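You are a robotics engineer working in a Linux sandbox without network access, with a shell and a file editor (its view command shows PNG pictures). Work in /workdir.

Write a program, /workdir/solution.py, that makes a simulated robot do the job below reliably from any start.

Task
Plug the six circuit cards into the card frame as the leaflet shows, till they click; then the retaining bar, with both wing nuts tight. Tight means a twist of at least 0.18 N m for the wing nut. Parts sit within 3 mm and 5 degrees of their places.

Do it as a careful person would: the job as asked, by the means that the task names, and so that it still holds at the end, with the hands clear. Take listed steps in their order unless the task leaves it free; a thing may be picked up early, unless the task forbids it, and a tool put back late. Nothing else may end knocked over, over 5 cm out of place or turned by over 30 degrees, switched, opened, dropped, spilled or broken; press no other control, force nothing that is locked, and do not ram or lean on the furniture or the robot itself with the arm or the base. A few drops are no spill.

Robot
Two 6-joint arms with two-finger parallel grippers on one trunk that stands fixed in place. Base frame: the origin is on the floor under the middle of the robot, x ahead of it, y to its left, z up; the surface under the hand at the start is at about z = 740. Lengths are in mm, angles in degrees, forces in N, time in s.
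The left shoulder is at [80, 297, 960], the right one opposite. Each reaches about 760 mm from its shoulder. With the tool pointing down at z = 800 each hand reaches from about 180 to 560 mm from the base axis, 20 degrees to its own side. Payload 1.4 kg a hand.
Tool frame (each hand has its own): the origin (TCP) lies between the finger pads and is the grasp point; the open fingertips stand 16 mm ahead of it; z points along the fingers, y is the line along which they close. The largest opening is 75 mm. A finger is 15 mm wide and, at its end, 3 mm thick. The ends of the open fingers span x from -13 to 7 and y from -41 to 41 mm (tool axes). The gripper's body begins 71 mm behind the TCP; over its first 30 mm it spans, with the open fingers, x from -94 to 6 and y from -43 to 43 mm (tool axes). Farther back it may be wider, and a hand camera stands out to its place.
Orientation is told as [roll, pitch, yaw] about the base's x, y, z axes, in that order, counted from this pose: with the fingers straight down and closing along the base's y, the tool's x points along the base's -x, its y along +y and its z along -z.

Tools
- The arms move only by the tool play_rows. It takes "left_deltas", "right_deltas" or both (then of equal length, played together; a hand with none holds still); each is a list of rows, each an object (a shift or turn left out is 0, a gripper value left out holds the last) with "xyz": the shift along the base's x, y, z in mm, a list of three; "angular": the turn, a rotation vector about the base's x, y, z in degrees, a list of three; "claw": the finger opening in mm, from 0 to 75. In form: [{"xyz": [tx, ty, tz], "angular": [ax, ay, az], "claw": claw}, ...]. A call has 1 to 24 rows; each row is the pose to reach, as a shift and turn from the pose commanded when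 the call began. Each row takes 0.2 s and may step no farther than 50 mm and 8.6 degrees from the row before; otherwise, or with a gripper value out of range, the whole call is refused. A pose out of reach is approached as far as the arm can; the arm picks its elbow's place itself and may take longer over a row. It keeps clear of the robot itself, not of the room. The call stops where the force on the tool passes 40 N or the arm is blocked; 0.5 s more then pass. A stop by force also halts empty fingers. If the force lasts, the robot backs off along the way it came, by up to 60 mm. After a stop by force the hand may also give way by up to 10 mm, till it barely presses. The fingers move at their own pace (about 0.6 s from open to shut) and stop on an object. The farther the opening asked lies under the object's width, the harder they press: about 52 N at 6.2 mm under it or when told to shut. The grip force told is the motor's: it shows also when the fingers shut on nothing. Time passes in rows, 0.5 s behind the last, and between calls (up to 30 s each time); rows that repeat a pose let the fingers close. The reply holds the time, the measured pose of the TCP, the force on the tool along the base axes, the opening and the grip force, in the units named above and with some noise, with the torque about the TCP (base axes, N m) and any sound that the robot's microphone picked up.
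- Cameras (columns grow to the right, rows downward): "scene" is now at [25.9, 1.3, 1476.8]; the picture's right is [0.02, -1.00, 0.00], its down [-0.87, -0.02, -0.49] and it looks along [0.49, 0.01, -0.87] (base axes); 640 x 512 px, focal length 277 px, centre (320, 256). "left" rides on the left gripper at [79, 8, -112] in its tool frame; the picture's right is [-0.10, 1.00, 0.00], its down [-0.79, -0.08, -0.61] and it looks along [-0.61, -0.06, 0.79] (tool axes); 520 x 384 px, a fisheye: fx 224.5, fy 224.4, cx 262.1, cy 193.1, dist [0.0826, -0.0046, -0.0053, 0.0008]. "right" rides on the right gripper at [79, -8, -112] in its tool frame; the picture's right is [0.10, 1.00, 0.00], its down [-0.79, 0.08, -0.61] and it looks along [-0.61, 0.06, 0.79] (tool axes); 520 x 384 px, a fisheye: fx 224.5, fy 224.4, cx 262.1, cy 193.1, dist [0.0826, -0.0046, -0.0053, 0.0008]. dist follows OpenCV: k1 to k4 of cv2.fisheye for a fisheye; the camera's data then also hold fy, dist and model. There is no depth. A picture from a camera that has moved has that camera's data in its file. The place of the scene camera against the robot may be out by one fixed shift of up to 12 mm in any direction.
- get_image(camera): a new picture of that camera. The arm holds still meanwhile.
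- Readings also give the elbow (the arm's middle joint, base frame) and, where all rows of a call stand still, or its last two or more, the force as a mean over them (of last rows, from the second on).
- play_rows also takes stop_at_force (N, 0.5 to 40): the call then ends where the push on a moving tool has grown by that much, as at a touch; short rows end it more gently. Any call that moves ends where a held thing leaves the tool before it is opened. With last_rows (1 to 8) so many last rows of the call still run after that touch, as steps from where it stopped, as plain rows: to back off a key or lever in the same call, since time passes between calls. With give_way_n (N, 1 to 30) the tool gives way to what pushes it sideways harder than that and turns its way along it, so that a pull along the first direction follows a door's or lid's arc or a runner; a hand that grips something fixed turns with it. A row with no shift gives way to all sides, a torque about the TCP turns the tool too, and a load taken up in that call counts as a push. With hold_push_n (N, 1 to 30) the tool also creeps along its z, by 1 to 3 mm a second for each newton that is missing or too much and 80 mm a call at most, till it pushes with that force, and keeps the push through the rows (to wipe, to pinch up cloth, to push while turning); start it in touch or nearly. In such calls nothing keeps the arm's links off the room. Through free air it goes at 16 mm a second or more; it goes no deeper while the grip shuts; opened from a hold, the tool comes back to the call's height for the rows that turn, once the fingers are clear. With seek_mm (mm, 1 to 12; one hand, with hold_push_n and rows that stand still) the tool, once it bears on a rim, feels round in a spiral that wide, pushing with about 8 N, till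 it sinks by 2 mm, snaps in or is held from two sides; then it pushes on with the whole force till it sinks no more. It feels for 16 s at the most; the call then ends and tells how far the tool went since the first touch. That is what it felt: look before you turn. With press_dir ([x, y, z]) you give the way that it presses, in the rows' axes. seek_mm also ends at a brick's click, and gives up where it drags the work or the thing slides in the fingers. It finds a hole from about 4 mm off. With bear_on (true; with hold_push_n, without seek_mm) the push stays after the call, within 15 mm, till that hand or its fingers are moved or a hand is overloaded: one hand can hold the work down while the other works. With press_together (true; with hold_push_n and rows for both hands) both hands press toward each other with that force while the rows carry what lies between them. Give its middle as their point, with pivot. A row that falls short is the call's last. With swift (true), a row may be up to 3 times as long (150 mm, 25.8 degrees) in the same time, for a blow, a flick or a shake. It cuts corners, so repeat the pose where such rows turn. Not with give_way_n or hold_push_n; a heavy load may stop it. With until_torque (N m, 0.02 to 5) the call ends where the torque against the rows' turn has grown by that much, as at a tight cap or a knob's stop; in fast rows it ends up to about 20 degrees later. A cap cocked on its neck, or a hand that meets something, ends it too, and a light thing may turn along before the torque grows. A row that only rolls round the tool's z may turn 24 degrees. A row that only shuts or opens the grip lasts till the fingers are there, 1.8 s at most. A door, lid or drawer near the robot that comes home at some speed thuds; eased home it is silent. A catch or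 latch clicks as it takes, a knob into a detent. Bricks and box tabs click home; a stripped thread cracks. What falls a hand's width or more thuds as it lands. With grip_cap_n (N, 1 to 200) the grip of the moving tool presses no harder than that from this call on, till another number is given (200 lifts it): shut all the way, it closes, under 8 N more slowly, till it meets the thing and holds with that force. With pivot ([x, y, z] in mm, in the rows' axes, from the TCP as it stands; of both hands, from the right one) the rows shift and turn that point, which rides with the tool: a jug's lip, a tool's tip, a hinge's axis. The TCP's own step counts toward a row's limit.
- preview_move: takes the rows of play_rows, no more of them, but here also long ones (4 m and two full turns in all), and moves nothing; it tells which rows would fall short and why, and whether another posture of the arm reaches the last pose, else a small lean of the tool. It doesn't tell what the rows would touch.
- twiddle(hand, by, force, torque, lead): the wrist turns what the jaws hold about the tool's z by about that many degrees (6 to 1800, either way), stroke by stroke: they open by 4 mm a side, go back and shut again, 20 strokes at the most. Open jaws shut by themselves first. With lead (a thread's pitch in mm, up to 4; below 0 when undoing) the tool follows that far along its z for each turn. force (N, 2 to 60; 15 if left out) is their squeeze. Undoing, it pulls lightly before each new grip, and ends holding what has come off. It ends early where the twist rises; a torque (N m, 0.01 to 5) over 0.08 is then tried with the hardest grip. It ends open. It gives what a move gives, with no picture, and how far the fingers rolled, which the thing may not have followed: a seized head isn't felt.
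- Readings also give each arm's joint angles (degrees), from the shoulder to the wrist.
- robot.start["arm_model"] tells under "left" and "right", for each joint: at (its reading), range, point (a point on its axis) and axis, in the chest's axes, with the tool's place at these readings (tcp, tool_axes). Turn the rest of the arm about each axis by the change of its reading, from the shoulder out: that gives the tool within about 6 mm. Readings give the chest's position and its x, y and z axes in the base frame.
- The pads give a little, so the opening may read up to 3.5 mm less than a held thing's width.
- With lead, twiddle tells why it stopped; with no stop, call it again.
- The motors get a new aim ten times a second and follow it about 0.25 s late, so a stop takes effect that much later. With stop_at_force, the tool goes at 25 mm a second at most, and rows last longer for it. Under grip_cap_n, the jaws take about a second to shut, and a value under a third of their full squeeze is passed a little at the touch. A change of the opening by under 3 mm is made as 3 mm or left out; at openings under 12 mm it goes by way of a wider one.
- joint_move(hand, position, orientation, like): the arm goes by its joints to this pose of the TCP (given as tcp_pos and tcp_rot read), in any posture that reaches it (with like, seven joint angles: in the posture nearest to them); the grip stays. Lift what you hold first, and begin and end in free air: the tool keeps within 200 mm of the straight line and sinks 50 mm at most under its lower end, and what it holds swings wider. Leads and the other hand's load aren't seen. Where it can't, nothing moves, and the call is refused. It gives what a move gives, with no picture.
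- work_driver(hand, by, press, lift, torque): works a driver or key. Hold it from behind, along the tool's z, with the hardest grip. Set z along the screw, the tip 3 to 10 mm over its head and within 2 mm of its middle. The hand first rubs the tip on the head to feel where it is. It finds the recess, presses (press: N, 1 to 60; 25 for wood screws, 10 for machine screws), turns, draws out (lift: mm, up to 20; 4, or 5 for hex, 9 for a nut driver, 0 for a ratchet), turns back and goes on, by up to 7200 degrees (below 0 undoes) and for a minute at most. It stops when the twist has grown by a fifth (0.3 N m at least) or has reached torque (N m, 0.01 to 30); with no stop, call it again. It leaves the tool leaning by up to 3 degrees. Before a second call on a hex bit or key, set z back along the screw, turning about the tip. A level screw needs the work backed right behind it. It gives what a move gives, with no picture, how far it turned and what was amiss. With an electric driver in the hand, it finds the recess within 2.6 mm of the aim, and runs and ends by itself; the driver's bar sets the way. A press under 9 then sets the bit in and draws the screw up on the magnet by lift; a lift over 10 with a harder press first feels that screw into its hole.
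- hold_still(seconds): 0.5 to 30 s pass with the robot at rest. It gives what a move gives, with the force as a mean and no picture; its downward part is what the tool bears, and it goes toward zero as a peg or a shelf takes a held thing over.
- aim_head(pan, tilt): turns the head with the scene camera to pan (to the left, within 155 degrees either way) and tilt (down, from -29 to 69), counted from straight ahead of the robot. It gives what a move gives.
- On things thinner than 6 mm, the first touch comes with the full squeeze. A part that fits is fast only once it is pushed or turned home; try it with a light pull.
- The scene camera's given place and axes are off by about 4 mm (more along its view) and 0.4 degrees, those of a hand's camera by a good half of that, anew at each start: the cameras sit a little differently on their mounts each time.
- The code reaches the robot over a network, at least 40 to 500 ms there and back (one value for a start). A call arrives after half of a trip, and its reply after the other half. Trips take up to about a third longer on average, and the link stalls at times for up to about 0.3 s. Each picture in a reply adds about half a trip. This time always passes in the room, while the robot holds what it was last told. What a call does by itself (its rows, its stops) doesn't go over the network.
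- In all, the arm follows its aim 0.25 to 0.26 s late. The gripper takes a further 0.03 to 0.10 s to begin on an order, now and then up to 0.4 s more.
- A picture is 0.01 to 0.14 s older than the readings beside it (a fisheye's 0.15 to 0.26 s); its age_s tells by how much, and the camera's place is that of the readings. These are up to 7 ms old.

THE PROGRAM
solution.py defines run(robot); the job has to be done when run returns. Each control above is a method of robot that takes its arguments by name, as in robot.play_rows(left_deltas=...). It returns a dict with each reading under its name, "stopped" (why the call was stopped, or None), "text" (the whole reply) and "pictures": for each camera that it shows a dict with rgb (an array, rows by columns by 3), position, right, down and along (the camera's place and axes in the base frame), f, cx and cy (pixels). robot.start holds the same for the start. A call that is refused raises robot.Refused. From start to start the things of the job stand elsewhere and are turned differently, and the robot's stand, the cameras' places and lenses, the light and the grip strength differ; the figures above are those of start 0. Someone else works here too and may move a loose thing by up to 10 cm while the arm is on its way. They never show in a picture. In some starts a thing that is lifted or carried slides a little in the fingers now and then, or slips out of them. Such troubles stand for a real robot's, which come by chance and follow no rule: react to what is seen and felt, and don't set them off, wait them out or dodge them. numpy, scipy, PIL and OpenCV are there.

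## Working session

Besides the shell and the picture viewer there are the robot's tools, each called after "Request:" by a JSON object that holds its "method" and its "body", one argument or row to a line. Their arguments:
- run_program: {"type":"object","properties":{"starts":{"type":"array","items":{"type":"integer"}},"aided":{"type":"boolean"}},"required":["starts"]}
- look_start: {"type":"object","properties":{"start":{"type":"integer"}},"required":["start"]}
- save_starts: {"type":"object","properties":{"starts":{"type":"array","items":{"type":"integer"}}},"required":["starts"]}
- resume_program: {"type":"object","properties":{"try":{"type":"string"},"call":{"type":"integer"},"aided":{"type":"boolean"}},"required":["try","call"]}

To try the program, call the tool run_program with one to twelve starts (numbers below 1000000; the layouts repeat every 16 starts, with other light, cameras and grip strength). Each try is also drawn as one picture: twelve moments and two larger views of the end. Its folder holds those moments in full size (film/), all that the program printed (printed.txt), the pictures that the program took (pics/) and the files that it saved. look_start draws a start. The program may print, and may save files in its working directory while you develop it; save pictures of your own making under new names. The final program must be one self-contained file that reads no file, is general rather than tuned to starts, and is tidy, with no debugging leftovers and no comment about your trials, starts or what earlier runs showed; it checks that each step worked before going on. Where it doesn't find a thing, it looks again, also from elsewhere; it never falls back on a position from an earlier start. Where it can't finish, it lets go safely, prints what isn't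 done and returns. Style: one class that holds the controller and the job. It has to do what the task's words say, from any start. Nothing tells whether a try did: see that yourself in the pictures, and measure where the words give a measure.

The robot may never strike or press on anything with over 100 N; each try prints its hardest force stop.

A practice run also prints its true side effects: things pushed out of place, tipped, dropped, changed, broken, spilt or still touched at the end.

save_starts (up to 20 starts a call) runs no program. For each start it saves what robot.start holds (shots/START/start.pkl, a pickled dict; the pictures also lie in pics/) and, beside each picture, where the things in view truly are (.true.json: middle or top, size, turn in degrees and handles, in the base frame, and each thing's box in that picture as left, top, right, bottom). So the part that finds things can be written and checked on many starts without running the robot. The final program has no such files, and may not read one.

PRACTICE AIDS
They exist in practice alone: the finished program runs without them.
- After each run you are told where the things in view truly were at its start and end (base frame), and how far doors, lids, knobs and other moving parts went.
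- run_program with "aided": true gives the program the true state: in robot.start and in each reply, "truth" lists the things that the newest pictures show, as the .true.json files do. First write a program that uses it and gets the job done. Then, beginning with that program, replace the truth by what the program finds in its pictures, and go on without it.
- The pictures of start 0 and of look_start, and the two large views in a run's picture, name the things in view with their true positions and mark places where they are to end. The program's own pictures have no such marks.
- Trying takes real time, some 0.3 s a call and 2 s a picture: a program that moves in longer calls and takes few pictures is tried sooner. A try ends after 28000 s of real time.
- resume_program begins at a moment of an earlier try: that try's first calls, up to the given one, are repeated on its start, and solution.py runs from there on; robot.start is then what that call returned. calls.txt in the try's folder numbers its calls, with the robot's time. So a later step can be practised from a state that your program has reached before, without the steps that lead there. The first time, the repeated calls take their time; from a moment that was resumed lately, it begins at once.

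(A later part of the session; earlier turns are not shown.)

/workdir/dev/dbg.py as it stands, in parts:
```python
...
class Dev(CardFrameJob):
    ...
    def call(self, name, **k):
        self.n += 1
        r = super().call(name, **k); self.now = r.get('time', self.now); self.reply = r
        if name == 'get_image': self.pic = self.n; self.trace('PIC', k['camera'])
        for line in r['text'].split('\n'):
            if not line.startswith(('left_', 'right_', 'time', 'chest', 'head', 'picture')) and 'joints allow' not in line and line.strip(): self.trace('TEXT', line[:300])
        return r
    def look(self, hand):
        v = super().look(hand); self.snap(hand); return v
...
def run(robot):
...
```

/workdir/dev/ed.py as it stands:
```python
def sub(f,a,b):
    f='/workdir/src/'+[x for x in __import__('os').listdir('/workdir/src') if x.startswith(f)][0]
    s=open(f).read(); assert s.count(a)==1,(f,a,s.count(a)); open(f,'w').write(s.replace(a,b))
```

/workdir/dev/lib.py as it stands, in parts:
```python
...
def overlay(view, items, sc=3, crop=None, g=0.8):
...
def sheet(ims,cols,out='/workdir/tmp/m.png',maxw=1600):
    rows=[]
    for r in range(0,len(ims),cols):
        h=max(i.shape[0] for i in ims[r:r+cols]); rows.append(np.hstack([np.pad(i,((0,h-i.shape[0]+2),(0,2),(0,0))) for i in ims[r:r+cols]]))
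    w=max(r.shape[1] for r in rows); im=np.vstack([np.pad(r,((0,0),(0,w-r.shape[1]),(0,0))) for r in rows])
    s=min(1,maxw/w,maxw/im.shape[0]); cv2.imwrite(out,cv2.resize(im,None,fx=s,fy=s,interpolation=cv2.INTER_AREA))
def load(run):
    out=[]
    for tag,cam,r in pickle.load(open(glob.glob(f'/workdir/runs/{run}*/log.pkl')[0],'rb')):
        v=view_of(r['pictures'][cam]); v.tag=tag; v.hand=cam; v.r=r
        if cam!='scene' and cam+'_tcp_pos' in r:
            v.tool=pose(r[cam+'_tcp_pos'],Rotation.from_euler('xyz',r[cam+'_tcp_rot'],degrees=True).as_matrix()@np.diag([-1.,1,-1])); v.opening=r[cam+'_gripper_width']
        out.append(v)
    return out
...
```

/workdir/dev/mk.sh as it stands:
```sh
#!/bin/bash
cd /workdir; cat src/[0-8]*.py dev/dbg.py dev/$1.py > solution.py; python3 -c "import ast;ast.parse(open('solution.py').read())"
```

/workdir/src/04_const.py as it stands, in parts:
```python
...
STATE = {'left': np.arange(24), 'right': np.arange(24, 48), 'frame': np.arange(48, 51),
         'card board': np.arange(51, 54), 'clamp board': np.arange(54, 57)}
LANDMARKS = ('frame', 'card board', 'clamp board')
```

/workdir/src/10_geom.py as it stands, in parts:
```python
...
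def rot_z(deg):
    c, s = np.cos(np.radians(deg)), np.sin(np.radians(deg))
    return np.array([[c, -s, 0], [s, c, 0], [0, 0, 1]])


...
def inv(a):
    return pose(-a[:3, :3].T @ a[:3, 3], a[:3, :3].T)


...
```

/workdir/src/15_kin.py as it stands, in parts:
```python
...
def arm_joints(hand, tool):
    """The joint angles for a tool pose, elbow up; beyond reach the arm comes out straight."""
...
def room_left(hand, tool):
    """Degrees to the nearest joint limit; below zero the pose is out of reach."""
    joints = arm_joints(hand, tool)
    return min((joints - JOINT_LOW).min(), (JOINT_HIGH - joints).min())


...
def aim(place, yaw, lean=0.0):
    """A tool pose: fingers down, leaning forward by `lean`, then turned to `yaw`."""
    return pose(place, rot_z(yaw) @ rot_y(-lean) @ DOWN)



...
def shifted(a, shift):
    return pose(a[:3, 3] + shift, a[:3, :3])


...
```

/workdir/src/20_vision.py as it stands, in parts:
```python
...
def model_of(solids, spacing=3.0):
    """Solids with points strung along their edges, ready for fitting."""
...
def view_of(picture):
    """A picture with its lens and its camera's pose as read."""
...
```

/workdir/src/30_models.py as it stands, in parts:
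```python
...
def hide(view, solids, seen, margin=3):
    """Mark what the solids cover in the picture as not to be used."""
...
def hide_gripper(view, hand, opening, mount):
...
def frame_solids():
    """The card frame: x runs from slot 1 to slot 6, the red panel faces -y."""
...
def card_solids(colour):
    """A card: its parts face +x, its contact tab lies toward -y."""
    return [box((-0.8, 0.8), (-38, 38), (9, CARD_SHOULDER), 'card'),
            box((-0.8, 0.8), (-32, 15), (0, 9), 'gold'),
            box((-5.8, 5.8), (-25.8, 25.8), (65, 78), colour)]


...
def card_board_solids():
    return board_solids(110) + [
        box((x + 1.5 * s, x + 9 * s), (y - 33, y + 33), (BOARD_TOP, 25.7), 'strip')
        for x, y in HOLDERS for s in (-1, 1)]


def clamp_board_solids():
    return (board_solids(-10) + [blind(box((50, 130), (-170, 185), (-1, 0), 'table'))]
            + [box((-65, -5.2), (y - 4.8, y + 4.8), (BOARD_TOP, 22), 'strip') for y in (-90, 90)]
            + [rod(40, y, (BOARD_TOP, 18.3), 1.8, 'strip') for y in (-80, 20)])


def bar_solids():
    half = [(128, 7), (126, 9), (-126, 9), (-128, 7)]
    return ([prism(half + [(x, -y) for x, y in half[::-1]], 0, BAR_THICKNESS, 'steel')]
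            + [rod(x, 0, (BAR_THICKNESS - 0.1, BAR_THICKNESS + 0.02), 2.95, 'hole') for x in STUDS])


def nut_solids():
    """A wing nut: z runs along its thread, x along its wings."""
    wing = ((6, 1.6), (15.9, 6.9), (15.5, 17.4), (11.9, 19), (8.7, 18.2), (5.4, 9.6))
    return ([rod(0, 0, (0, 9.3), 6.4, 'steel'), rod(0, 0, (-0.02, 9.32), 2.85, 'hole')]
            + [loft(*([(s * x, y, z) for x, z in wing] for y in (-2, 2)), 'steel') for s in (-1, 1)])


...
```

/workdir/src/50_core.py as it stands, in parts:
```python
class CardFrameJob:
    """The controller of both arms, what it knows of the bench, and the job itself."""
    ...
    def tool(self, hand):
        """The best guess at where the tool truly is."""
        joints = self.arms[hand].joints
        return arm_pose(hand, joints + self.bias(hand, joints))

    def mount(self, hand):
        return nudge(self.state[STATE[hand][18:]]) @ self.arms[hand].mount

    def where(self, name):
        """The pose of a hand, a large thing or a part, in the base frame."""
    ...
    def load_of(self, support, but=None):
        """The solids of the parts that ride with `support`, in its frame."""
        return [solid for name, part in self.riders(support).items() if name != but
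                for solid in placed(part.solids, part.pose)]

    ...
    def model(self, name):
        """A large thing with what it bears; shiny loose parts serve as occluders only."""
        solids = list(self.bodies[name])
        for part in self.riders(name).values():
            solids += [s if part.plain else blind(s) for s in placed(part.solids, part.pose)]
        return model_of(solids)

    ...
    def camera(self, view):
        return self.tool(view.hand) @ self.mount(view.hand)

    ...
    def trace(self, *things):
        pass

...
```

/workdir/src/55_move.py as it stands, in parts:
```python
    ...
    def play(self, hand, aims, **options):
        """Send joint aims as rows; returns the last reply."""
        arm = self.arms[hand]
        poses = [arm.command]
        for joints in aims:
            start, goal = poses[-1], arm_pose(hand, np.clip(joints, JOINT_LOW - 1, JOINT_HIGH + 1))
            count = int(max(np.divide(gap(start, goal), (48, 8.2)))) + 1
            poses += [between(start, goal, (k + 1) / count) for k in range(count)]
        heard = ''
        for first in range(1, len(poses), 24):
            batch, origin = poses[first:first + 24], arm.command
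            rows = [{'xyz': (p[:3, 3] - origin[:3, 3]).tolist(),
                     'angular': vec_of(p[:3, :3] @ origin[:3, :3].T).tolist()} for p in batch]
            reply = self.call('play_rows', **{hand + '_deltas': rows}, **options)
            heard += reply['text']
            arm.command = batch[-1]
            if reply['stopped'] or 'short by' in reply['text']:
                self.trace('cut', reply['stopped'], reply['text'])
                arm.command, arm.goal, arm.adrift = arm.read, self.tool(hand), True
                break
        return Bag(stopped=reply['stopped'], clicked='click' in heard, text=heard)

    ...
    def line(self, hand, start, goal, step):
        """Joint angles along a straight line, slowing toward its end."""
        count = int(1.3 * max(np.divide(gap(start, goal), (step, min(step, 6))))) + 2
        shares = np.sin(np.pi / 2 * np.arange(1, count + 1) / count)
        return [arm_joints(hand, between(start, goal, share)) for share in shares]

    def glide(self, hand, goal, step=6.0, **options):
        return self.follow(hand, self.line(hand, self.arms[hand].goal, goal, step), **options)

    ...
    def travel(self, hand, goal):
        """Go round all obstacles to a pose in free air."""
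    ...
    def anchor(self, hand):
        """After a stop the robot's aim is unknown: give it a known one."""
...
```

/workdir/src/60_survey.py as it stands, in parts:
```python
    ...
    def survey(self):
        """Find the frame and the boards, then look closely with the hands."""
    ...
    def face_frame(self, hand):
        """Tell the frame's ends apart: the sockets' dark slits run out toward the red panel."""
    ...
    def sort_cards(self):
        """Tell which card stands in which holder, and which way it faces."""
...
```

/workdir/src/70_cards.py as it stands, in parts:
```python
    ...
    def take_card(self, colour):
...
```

View /workdir/tmp/m.png

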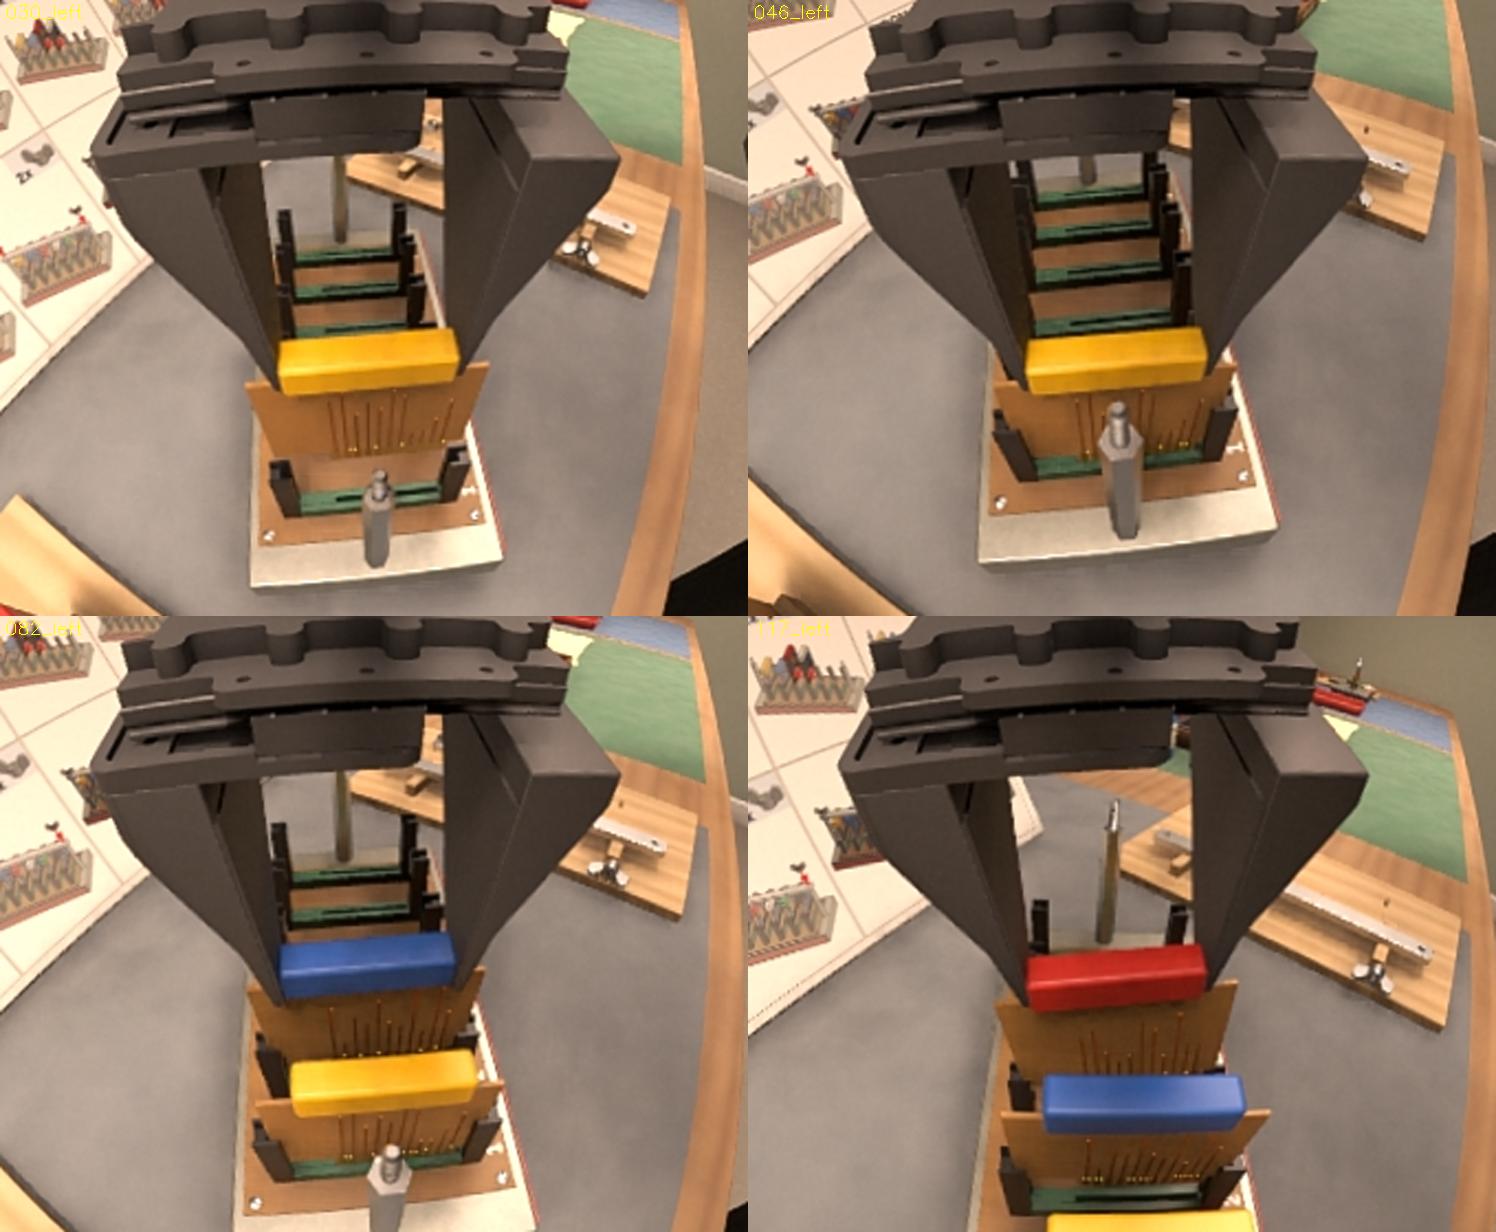

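```bash
cd /workdir && cat > dev/rp.py <<'EOF'
"""Replay helper: rebuild job state and view for each look of a run."""
exec(open('/workdir/dev/lib.py').read())
import os, copy
_src=''.join(open(f).read() for f in sorted(glob.glob('/workdir/src/[5-8]*.py')))
exec(_src)
def pics_of(run):
    d=glob.glob(f'/workdir/runs/{run}*')[0]
    ns=[int(l.split()[0]) for l in open(d+'/trace.txt') if ' PIC ' in l]
    fs=[f for f in sorted(glob.glob(d+'/pics/*.png')) if not os.path.basename(f).startswith('000')]
    return d,dict(zip(ns,fs[-len(ns):]))
def picture(f):
    j=json.load(open(f[:-4]+'.json')); j['rgb']=cv2.imread(f)[...,::-1]; return j
def replay(run,n):
    d,P=pics_of(run)
    s=[s for s in pickle.load(open(d+'/snaps.pkl','rb')) if s['n']==n][-1]
    j=CardFrameJob.__new__(CardFrameJob); j.random=np.random.default_rng(0)
    j.state,j.doubt,j.walls=s['state'],s['doubt'],s['walls']; j.arms={h:Bag(**a) for h,a in s['arms'].items()}
    j.bodies={'frame':frame_solids(),'card board':card_board_solids(),'clamp board':clamp_board_solids()}
    j.parts={k:Bag(**p,solids=bar_solids() if k=='bar' else nut_solids() if 'nut' in k else card_solids(k if p['plain'] else 'unknown')) for k,p in s['parts'].items()}
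    v=view_of(picture(P[n])); v.hand=h=s['hand']; v.sighted=set()
    hide_gripper(v,h,j.arms[h].opening,j.mount(h)); v.beyond=Bag(**{**vars(v),'free':v.free.copy()}); hide(v.beyond,j.load_of(h),inv(j.mount(h)),4)
    return j,v
def zoom(v,crop,sc,g=0.8):
    im=(255*(np.clip(v.raw,0,255)/255.)**g).astype(np.uint8)[...,::-1]
    im=cv2.resize(im[crop[1]:crop[3],crop[0]:crop[2]],None,fx=sc,fy=sc,interpolation=cv2.INTER_CUBIC)
    return im[::-1,::-1].copy()
EOF
cat runs/011_start0/pics/030_left.json | head -c 700; echo; cat > tmp/a.py <<'EOF'
exec(open('/workdir/dev/rp.py').read())
ims=[]
for n,c in ((24,'yellow'),(53,'blue')):
    j,v=replay('011_start0',n)
    cam=j.camera(v); crop=(200,85,335,200)
    ims+=[zoom(v,crop,6),overlay(v,[(model_of(j.parts[c].solids,2),inv(cam)@j.where(c)),(j.model('frame'),inv(cam)@j.where('frame'))],6,crop)]
sheet(ims,2)
EOF
python3 tmp/a.py
```

```text
{"position": [325.5, 183.1, 1011.4], "right": [0.8959, 0.4438, 0.0211], "down": [0.3283, -0.6933, 0.6415], "along": [0.2993, -0.5678, -0.7668], "f": 224.5, "cx": 262.1, "cy": 193.1, "fy": 224.4, "dist": [0.0826, -0.0046, -0.0053, 0.0008], "model": "fisheye", "age_s": 0.198}
```

View /workdir/tmp/m.png

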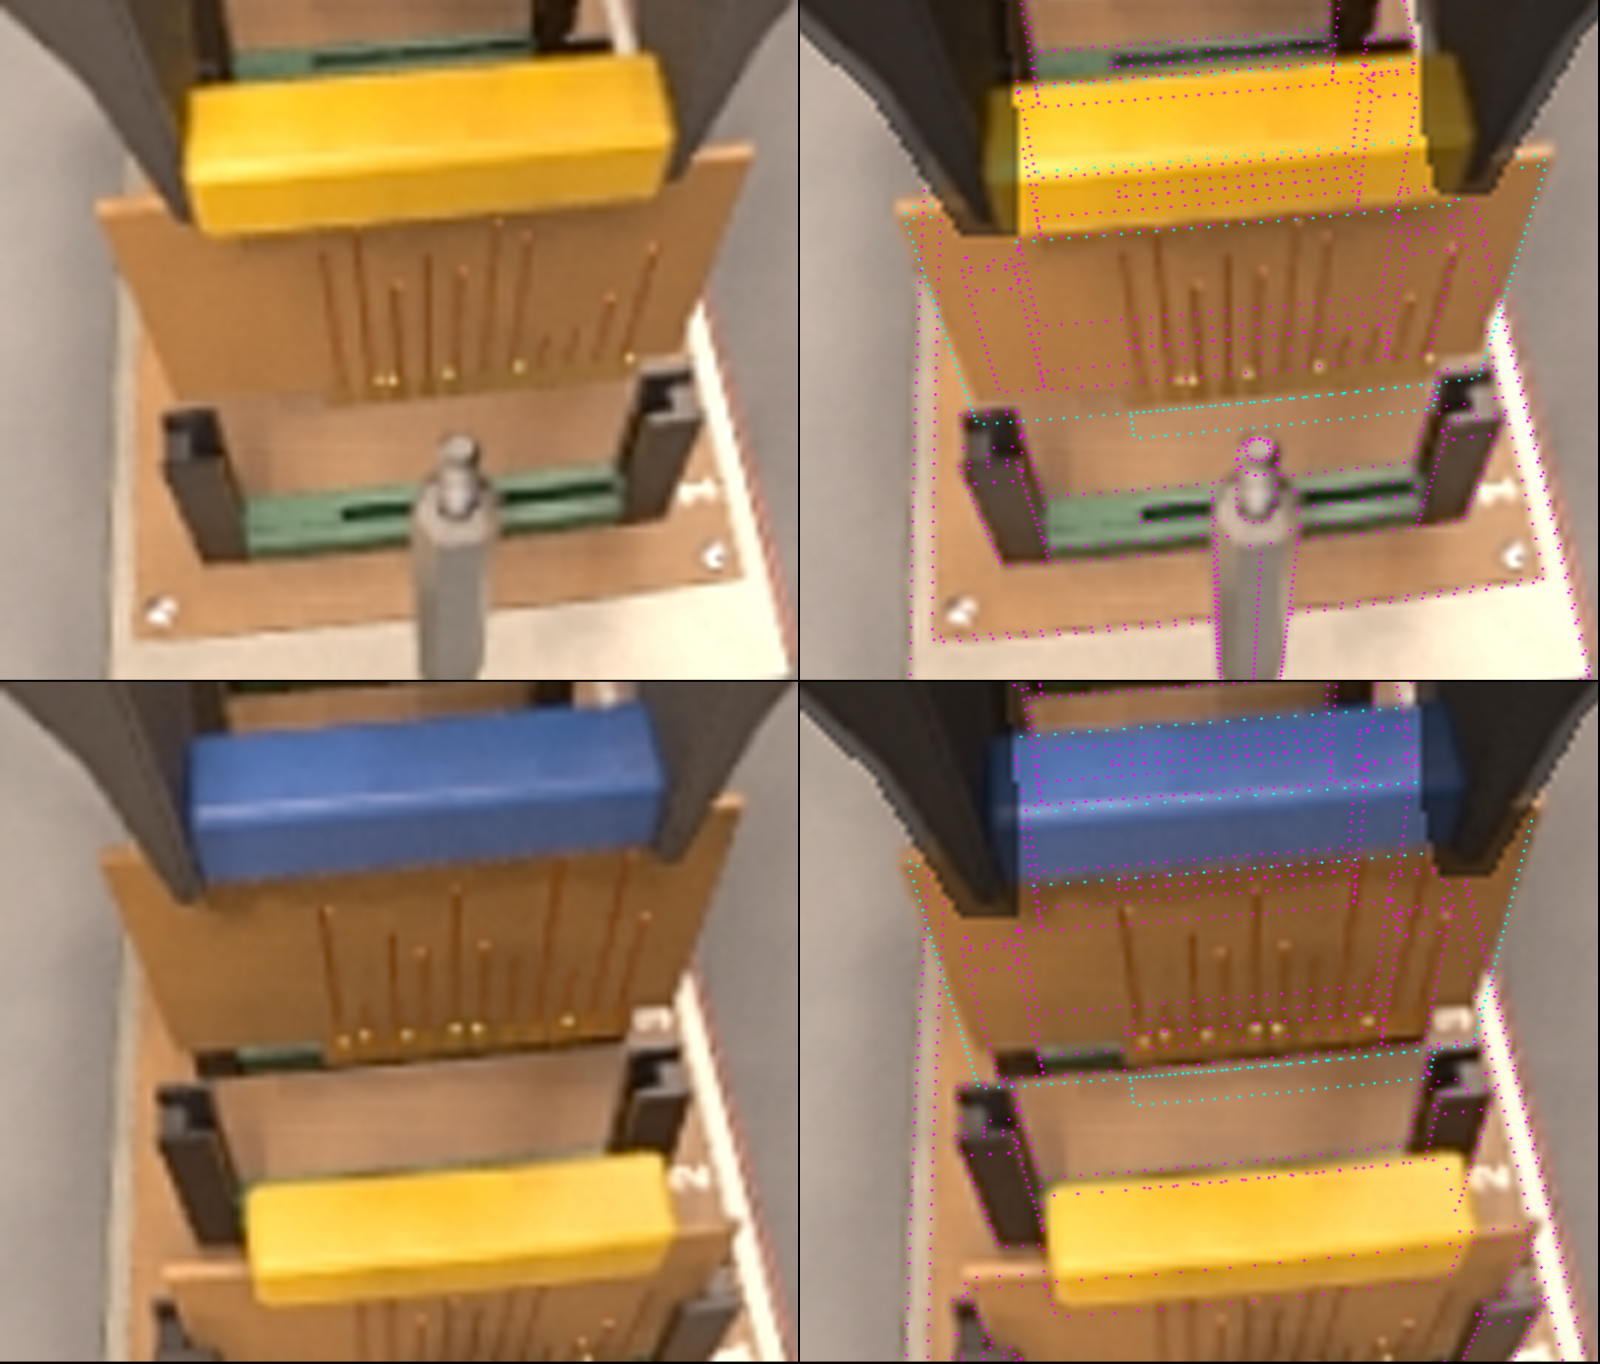

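```bash
cd /workdir && python3 - <<'EOF'
import json
for t in json.load(open('shots/0/pics/000_scene.true.json'))['things']:
    print({k:v for k,v in t.items() if k!='box'})
EOF
cat dev/c1.py
```

```text
{'name': 'card frame', 'centre': [412.0, 32.0, 804.0], 'size': [256.0, 125.0, 127.0], 'yaw': -55.0, 'tilt': 0, 'foot_top_z': [740.0, 867.0]}
{'name': 'retaining bar', 'centre': [398.0, -212.0, 765.0], 'size': [256.0, 18.0, 7.0], 'yaw': -4.0, 'tilt': 0, 'foot_top_z': [762.0, 769.0]}
{'name': 'yellow circuit card', 'centre': [421.0, 290.0, 789.0], 'size': [15.0, 76.0, 78.0], 'yaw': -88.0, 'tilt': 2, 'foot_top_z': [750.0, 828.0]}
{'name': 'blue circuit card', 'centre': [303.0, 237.0, 789.0], 'size': [15.0, 76.0, 78.0], 'yaw': -88.0, 'tilt': 2, 'foot_top_z': [750.0, 828.0]}
{'name': 'red circuit card', 'centre': [423.0, 246.0, 789.0], 'size': [15.0, 76.0, 78.0], 'yaw': 92.0, 'tilt': 2, 'foot_top_z': [750.0, 828.0]}
{'name': 'white circuit card', 'centre': [300.0, 337.0, 789.0], 'size': [15.0, 76.0, 78.0], 'yaw': -88.0, 'tilt': 2, 'foot_top_z': [750.0, 828.0]}
{'name': 'green circuit card', 'centre': [420.0, 340.0, 789.0], 'size': [15.0, 76.0, 78.0], 'yaw': -88.0, 'tilt': 2, 'foot_top_z': [750.0, 828.0]}
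{'name': 'black circuit card', 'centre': [301.0, 287.0, 789.0], 'size': [15.0, 76.0, 78.0], 'yaw': -88.0, 'tilt': 2, 'foot_top_z': [750.0, 828.0]}
{'name': 'wing nut', 'centre': [309.0, -161.0, 756.0], 'size': [32.0, 12.0, 19.0], 'yaw': 174.0, 'tilt': 90, 'foot_top_z': [750.0, 762.0]}
{'name': 'wing nut', 'centre': [502.0, -302.0, 756.0], 'size': [32.0, 12.0, 19.0], 'yaw': -125.0, 'tilt': 90, 'foot_top_z': [750.0, 762.0]}
{'name': 'slotted board', 'centre': [391.0, 292.0, 753.0], 'size': [170.0, 310.0, 26.0], 'yaw': -88.0, 'tilt': 0, 'foot_top_z': [740.0, 766.0]}
{'name': 'clamp board', 'centre': [395.0, -247.0, 751.0], 'size': [170.0, 310.0, 22.0], 'yaw': -94.0, 'tilt': 0, 'foot_top_z': [740.0, 762.0]}
exec(open('dev/lib.py').read())
COLOURS['card']=(200,130,58,35); COLOURS['strip']=(190,145,95,40)
NAMES=['white','black','blue','green','yellow','red']
P=dict(w=38,th=.8,b0=10,b1=65,h0=-5,h1=7,hw=26,hz0=65,hz1=78,t0=-33,t1=14,ch=1.0,si=1.2,so=7,sl=31,sh=16,BL=155,BW=85)
for n,(x,y) in zip(NAMES,[(-48,-90),(2,-90),(52,-90),(-48,30),(2,30),(47,30)]): P.update({n+'x':x,n+'y':y,n+'l':2.0,n+'d':0,n+'e':0})
def card(P,n):
    P=Bag(**P)
    prof=[(P.h0,P.hz0),(P.h1,P.hz0),(P.h1,P.hz1),(P.h0,P.hz1)]
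    return [box((-P.th,P.th),(-P.w,P.w),(P.b0,P.b1),'card'),box((-P.th,P.th),(P.t0,P.t1),(0,P.b0),'gold'),
       loft([(x,-P.hw,z) for x,z in prof],[(x,P.hw,z) for x,z in prof],n)]
def board(Q,kind=0):
    if kind: return card(Q,'blue')
    P=Bag(**Q)
    S=[blind(box((-100,130),(-170,190),(-11,-10),'mat')),box((-P.BW,P.BW),(-P.BL,P.BL),(-10,0),'wood')]
    for n in NAMES:
        T=flat(Q[n+'x'],Q[n+'y'],0,180*(n=='red'))
        S+=placed([box((s*P.si,s*P.so),(-P.sl,P.sl),(0,P.sh),'strip') for s in(-1,1)],T)
        S+=placed(card(Q,n),T@pose((Q[n+'d'],Q[n+'e'],0),rot_y(Q[n+'l'])))
    return S
if __name__=='__main__':
    V=prep(load('007'),0); M=model_of(board(P)); G=flat(391,292,750,-88); shots=[]
    for i in range(6):
        v=V[i]
        res=match(v,v.pose,M,G,50,150,30,[-4,-2,0,2,4],2.5)
        f=fit_edges([(v,inv(v.pose))],M,res[0][1],[10]*3+[3]*3)
        print(i,res[0][0],f.quality,step_of(inv(G)@f.pose))
        shots.append(Bag(views=[(v,inv(v.pose))],pose=f.pose,i=i,arg=(0,)))
    M1=model_of(card(P,'blue'),2)
    for i,j in((14,13),(15,13),(17,16)):
        v=V[i]; g=V[j].tool@pose((0,0,79),np.array([[0,-1,0],[-1,0,0],[0,0,-1.]]))
        best=max((fit_edges([(v,inv(v.pose))],M1,pose((a,0,b))@g,[10]*3+[4]*3,spans=(14,8,4,3)) for a in(-24,-12,0,12,24) for b in (-20,-10,0,10,20)),key=lambda f:f.quality*f.count**.3)
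        print(i,best.quality,step_of(inv(g)@best.pose)); shots.append(Bag(views=[(v,inv(v.pose))],pose=best.pose,i=i,arg=(1,)))
    P=bundle(board,P,[k for k in P if k not in('w','th','hz1','ch')],shots,spans=(6,5,4,4,3,3,3,2,2,2),spacing=2.5)
    pickle.dump((P,shots),open('tmp/c1.pkl','wb'))
    sheet([overlay(V[s.i],[(model_of(board(P,*s.arg),1.5),inv(V[s.i].pose)@s.pose)],4 if s.arg[0] else 2.5) for s in (shots[2],shots[3],shots[6],shots[7],shots[8])],2)
```

```bash
cd /workdir && python3 - <<'EOF'
import re
s=open('dev/dbg.py').read()
s=s.replace("and 'joints allow' not in line and line.strip()","and 'joints allow' not in line and 'taken' not in line and 'stops so far' not in line and line.strip()")
open('dev/dbg.py','w').write(s)
exec(open('dev/ed.py').read())
sub('55',"self.trace('cut', reply['stopped'], reply['text'])","self.trace('cut')")
EOF
cat > dev/x4.py <<'EOF'
def main(j):
    j.survey()
    j.face_frame('left')
    j.sort_cards()
    h=j.take_card('yellow')
    P=np.array([370,70,1030.])
    j.travel('left',aim(P,-60,0)); j.look('left')
    j.travel('right',aim(P-rot_z(70)@(62,0,8),70,42))
    for yaw in (-110,-80,-50,-20,10,40,70):
        j.glide('left',aim(P,yaw,0),20); j.glide('left',aim(P,yaw,0),20)
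        j.look('right'); j.trace('truth',[t for t in j.reply.get('truth',[]) if 'yellow' in t['name']])
        if yaw in(-110,-20,70): j.look('left')
EOF
dev/mk.sh x4
```

```text
(no output)
```

Request:
{"method": "run_program", "body": {
  "starts": [0],
  "aided": true
}}

```text
start 0: the program ran to its end; ended at 37 s after 18 calls; force stops 0; side effects: cf yellow is still touched; picture: runs/012_start0/film.png
truly, at the start (base frame, mm): card frame middle [412.0, 32.0, 804.0], turned -55.0 degrees; retaining bar middle [398.0, -212.0, 765.0], turned -4.0 degrees; yellow circuit card middle [421.0, 290.0, 789.0], turned -88.0 degrees; blue circuit card middle [303.0, 237.0, 789.0], turned -88.0 degrees; red circuit card middle [423.0, 246.0, 789.0], turned 92.0 degrees; white circuit card middle [300.0, 337.0, 789.0], turned -88.0 degrees; green circuit card middle [420.0, 340.0, 789.0], turned -88.0 degrees; black circuit card middle [301.0, 287.0, 789.0], turned -88.0 degrees; wing nut middle [309.0, -161.0, 756.0], turned 174.0 degrees; wing nut middle [502.0, -302.0, 756.0], turned -125.0 degrees; slotted board middle [391.0, 292.0, 753.0], turned -88.0 degrees; clamp board middle [395.0, -247.0, 751.0], turned -94.0 degrees
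truly, at the end (base frame, mm): card frame middle [412.0, 32.0, 804.0], turned -55.0 degrees; retaining bar middle [398.0, -212.0, 765.0], turned -4.0 degrees; yellow circuit card middle [420.0, 290.0, 817.0], turned -88.0 degrees; blue circuit card middle [303.0, 237.0, 789.0], turned -88.0 degrees; red circuit card middle [423.0, 246.0, 789.0], turned 92.0 degrees; white circuit card middle [300.0, 337.0, 789.0], turned -88.0 degrees; green circuit card middle [420.0, 340.0, 789.0], turned -88.0 degrees; black circuit card middle [301.0, 287.0, 789.0], turned -88.0 degrees; wing nut middle [309.0, -161.0, 756.0], turned 174.0 degrees; wing nut middle [502.0, -302.0, 756.0], turned -125.0 degrees; slotted board middle [391.0, 292.0, 753.0], turned -88.0 degrees; putty tin middle [470.0, -475.0, 757.0], turned -100.0 degrees; control unit leaflet middle [719.0, 25.0, 873.0], turned -88.0 degrees; clamp board middle [395.0, -247.0, 751.0], turned -94.0 degrees; record brush middle [565.0, -475.0, 759.0], turned -8.0 degrees
Traceback (most recent call last):
  File "solution.py", line 1308, in run
    main(job)
    ~~~~^^^^^
  File "solution.py", line 1319, in main
    j.travel('left',aim(P,-60,0)); j.look('left')
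    ~~~~~~~~^^^^^^^^^^^^^^^^^^^^^
  File "solution.py", line 1020, in travel
    raise RuntimeError('a place that the job needs is out of reach')
RuntimeError: a place that the job needs is out of reach
```

```bash
cd /workdir && cat > tmp/a.py <<'EOF'
exec(open('/workdir/dev/lib.py').read())
for P in ([370,70,1030.],[330,90,980.],[300,90,960.],[320,120,960]):
    P=np.array(P)
    print(P,[round(room_left('left',aim(P,y,0))) for y in (-110,-80,-50,-20,10,40,70)],round(room_left('right',aim(P-rot_z(70)@(62,0,8),70,42))))
EOF
python3 tmp/a.py
```

```text
[ 370.   70. 1030.] [-11, -16, -21, -21, -16, -11, -7] 46
[330.  90. 980.] [7, 6, 5, 5, 6, 8, 9] 59
[300.  90. 960.] [13, 12, 12, 12, 13, 14, 13] 54
[320 120 960] [14, 13, 12, 12, 13, 14, 15] 62
```

```bash
cd /workdir && sed -i 's/\[370,70,1030.\]/[300,100,965.]/' dev/x4.py && dev/mk.sh x4
```

```text
(no output)
```

Request:
{"method": "run_program", "body": {
  "starts": [0],
  "aided": true
}}

```text
start 0: the program ran to its end; ended at 47 s after 25 calls; force stops 0; side effects: cf yellow is still touched; picture: runs/013_start0/film.png
truly, at the start (base frame, mm): card frame middle [412.0, 32.0, 804.0], turned -55.0 degrees; retaining bar middle [398.0, -212.0, 765.0], turned -4.0 degrees; yellow circuit card middle [421.0, 290.0, 789.0], turned -88.0 degrees; blue circuit card middle [303.0, 237.0, 789.0], turned -88.0 degrees; red circuit card middle [423.0, 246.0, 789.0], turned 92.0 degrees; white circuit card middle [300.0, 337.0, 789.0], turned -88.0 degrees; green circuit card middle [420.0, 340.0, 789.0], turned -88.0 degrees; black circuit card middle [301.0, 287.0, 789.0], turned -88.0 degrees; wing nut middle [309.0, -161.0, 756.0], turned 174.0 degrees; wing nut middle [502.0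, -302.0, 756.0], turned -125.0 degrees; slotted board middle [391.0, 292.0, 753.0], turned -88.0 degrees; clamp board middle [395.0, -247.0, 751.0], turned -94.0 degrees
truly, at the end (base frame, mm): card frame middle [412.0, 32.0, 804.0], turned -55.0 degrees; retaining bar middle [398.0, -212.0, 765.0], turned -4.0 degrees; yellow circuit card middle [291.0, 111.0, 925.0], turned -59.0 degrees; blue circuit card middle [303.0, 237.0, 789.0], turned -88.0 degrees; red circuit card middle [423.0, 246.0, 789.0], turned 92.0 degrees; white circuit card middle [300.0, 337.0, 789.0], turned -88.0 degrees; green circuit card middle [420.0, 340.0, 789.0], turned -88.0 degrees; black circuit card middle [301.0, 287.0, 789.0], turned -88.0 degrees; wing nut middle [309.0, -161.0, 756.0], turned 174.0 degrees; slotted board middle [391.0, 292.0, 753.0], turned -88.0 degrees; clamp board middle [395.0, -247.0, 751.0], turned -94.0 degrees; control unit leaflet middle [719.0, 25.0, 873.0], turned -88.0 degrees
Traceback (most recent call last):
  File "solution.py", line 1308, in run
    main(job)
    ~~~~^^^^^
  File "solution.py", line 1320, in main
    j.travel('right',aim(P-rot_z(70)@(62,0,8),70,42))
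    ~~~~~~~~^^^^^^^^^^^^^^^^^^^^^^^^^^^^^^^^^^^^^^^^^
  File "solution.py", line 1030, in travel
    raise RuntimeError(f'the {hand} arm is held up on its way')
RuntimeError: the right arm is held up on its way
```

```bash
cd /workdir && grep -E "truth|refit|in hand|Error|cut" runs/013_start0/trace.txt | cut -c1-200; python3 dev/mont.py 013 $(ls runs/013_start0/pics/*right.png | grep -v 000 | sed 's/.*pics.//;s/_.*//') -s 2 -c 3 --crop 130 60 390 300
```

```text
14 30s refit yellow q0.80 n185 [ 0.6 -0.04 -0.01 0.01 -0.66 0.2 ]
18 36s refit yellow q0.78 n227 [-0.76 0.13 -0.08 -0.04 -0.34 0.23]
18 36s in hand [ 1.41 0.15 -0.45 -0.01 0.23 -0.54]
21 45s cut
23 46s cut
25 47s cut
    raise RuntimeError(f'the {hand} arm is held up on its way')
RuntimeError: the right arm is held up on its wayusage: mont.py [-h] [-c C] [-s S] [-o O] [-n] [--crop CROP CROP CROP CROP]
               dir ids [ids ...]
mont.py: error: the following arguments are required: ids
```

View /workdir/tmp/m.png

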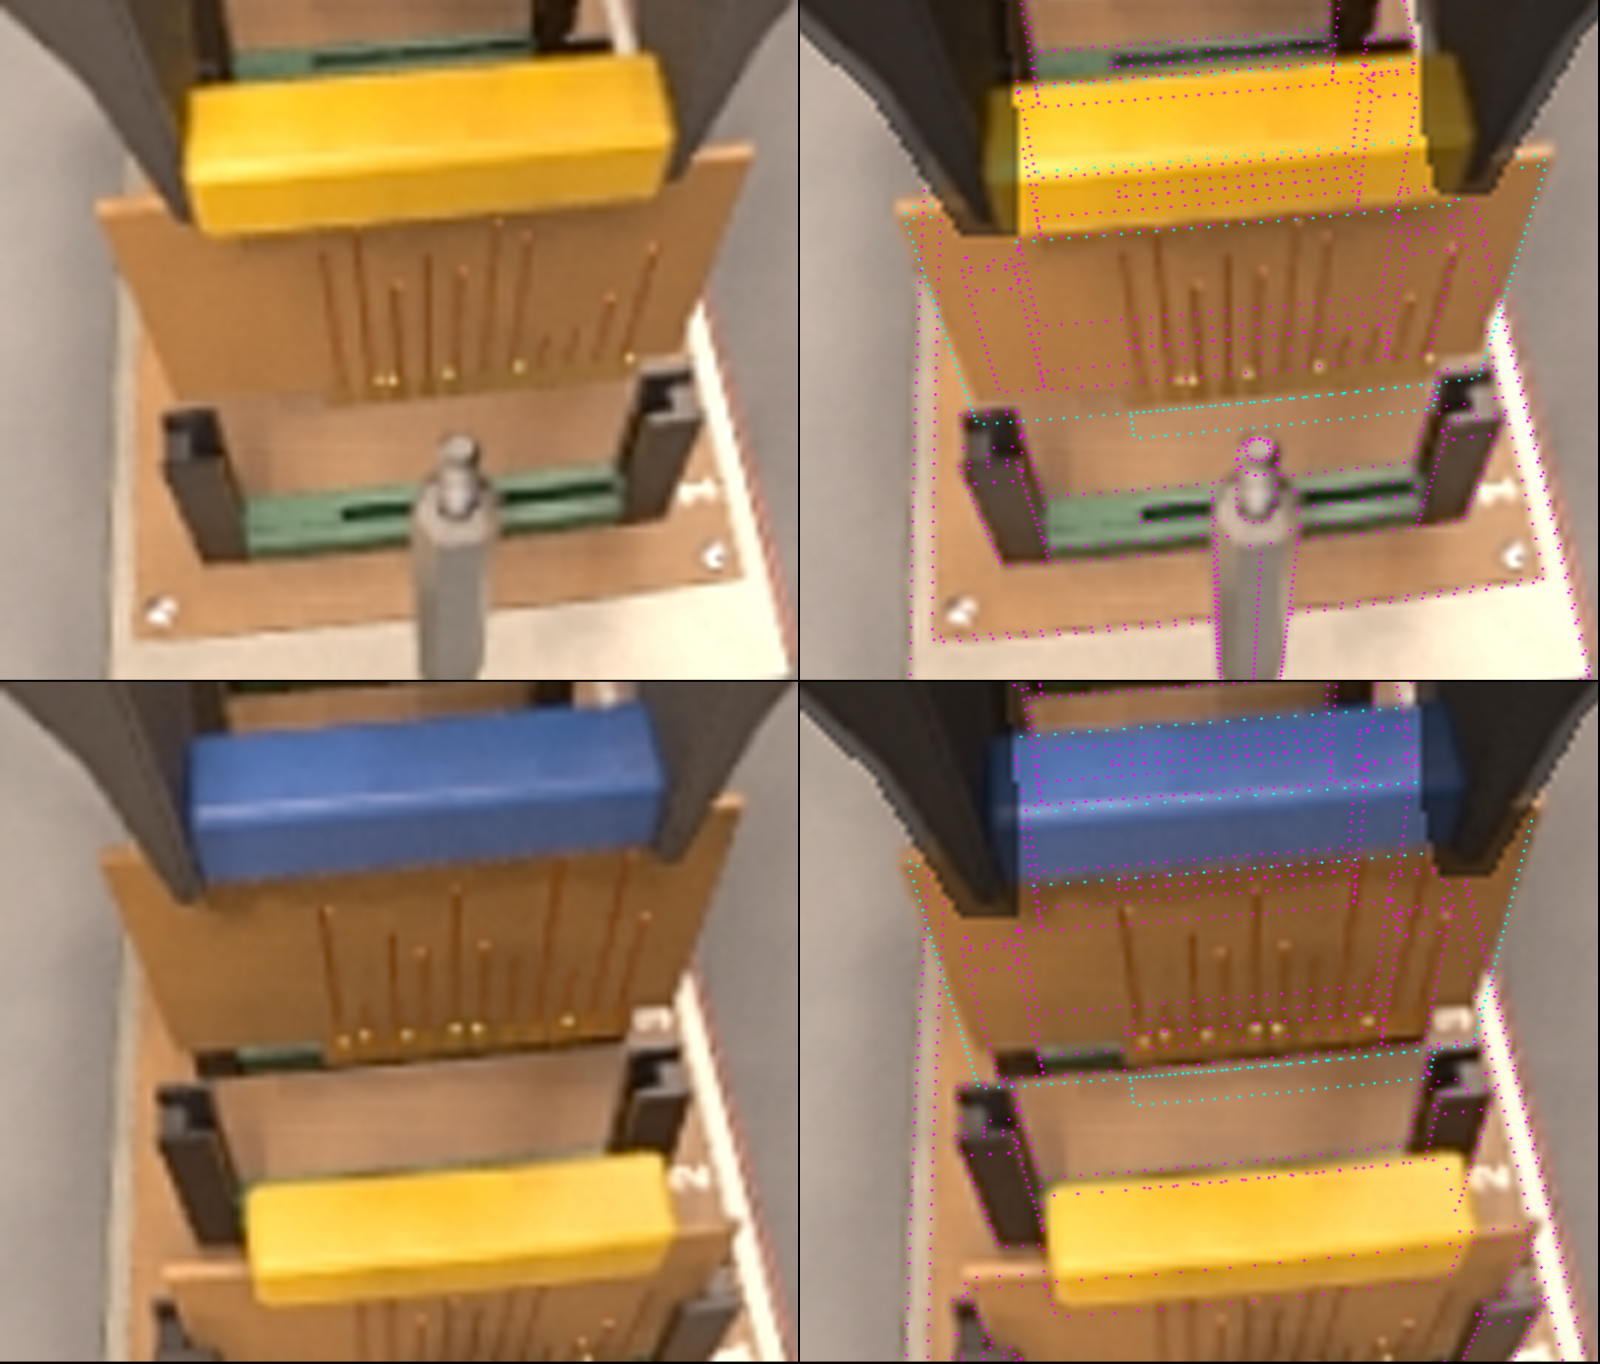

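```bash
cd /workdir && tail -22 runs/013_start0/trace.txt | cut -c1-330 | head -12; cat > tmp/a.py <<'EOF'
exec(open('/workdir/dev/lib.py').read())
P=np.array([300,100,965.])
print(arm_joints('right',aim(P-rot_z(70)@(62,0,8),70,42)), arm_joints('right',aim((200,-480,1000),-40)))
EOF
python3 tmp/a.py
```

```text
20 41s sight frame q0.79 n1183 [ 1.04 -0.82 1.64 -0.26 -0.34 -0.01] 2.39
20 41s sight card board q0.78 n797 [-0.15 1.01 -2.02 -0.02 -0.17 -0.1 ] 2.91
20 41s route 0.00 0 18
21 45s TEXT right hand out of reach, approached as far as the arm can: row 16 (row 16: the arm would meet the other arm; short by 5.0 mm and 1.0 degrees)
21 45s cut
22 45s route 0.00 0 4
23 46s TEXT right hand out of reach, approached as far as the arm can: row 1 (row 1: the arm would meet the other arm; short by 38.0 mm and 6.0 degrees)
23 46s cut
24 46s route 0.00 0 4
25 47s TEXT right hand out of reach, approached as far as the arm can: row 1 (row 1: the arm would meet the other arm; short by 41.0 mm and 6.0 degrees)
25 47s cut
Traceback (most recent call last):
[ 54.38   3.37 113.6   22.11  79.62 -11.74] [-50.17  -0.11 100.16  79.94  90.   -10.17]
```

```bash
cd /workdir && cat > tmp/a.py <<'EOF'
exec(open('/workdir/dev/rp.py').read())
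ims=[]
for n,c in ((18,'yellow'),(20,'yellow')):
    j,v=replay('013_start0',n)
    cam=j.camera(v); crop=(200,85,335,200)
    ims+=[zoom(v,crop,6),overlay(v,[(model_of(j.parts[c].solids,2),inv(cam)@j.where(c))],6,crop)]
sheet(ims,2)
EOF
python3 tmp/a.py
```

```text
(no output)
```

View /workdir/tmp/m.png

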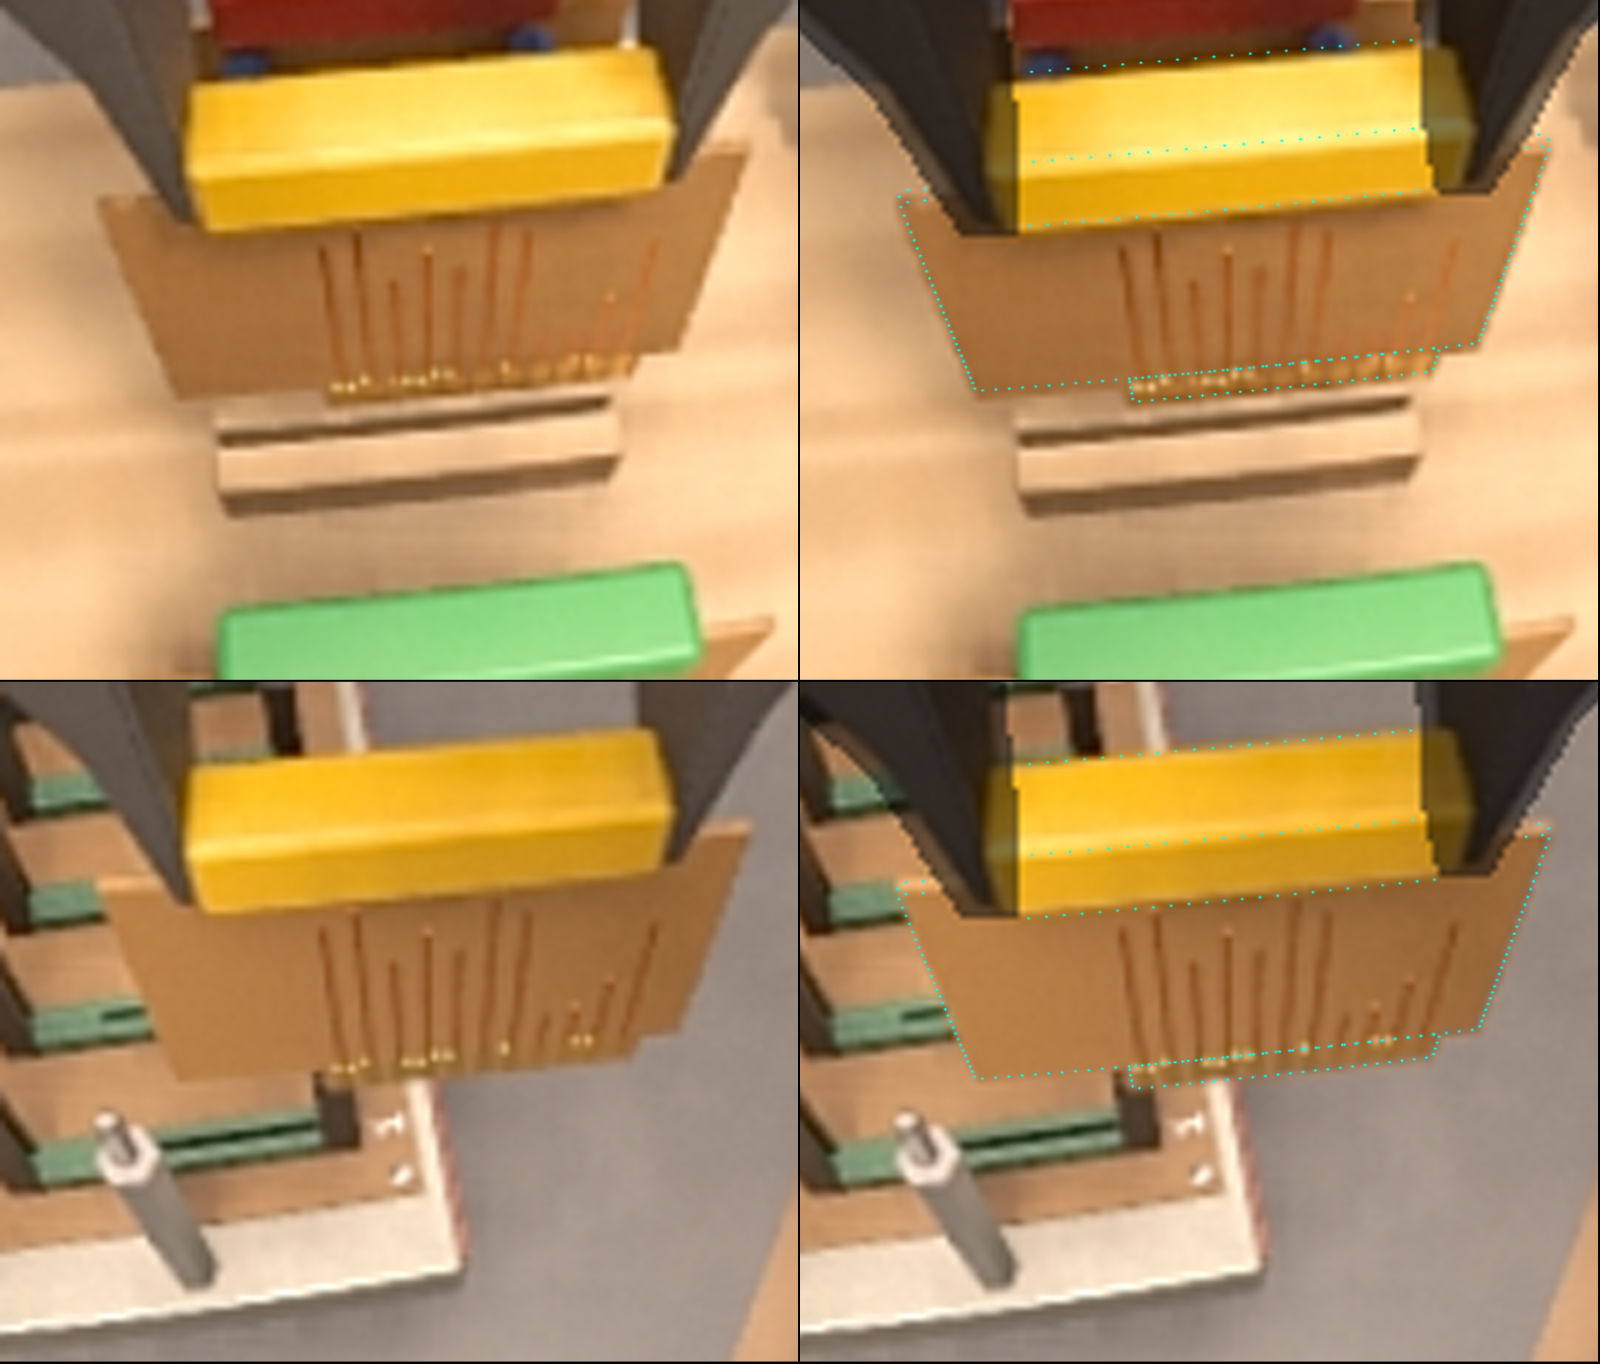

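```bash
cd /workdir && cat > dev/x4.py <<'EOF'
def main(j):
    j.survey()
    j.face_frame('left')
    j.sort_cards()
    h=j.take_card('yellow')
    P=np.array([300,100,965.])
    j.travel('left',aim(P,-90,0)); j.look('left')
    j.travel('right',aim(P-rot_z(80)@(150,0,60),80,45))
    for k in range(8):
        j.glide('right',shifted(j.arms['right'].goal,rot_z(80)@(12,0,0)),6)
        if j.arms['right'].adrift: break
    j.anchor('right'); j.glide('right',shifted(j.tool('right'),rot_z(80)@(-15,0,0)),6)
    for yaw in (-100,-130,-160,-60,-20,20,60):
        j.glide('left',aim(P,yaw,0),20); j.glide('left',aim(P,yaw,0),20)
        if j.arms['left'].adrift: j.anchor('left')
        j.look('right')
        if yaw in(-100,-20): j.look('left')
EOF
dev/mk.sh x4
```

```text
(no output)
```

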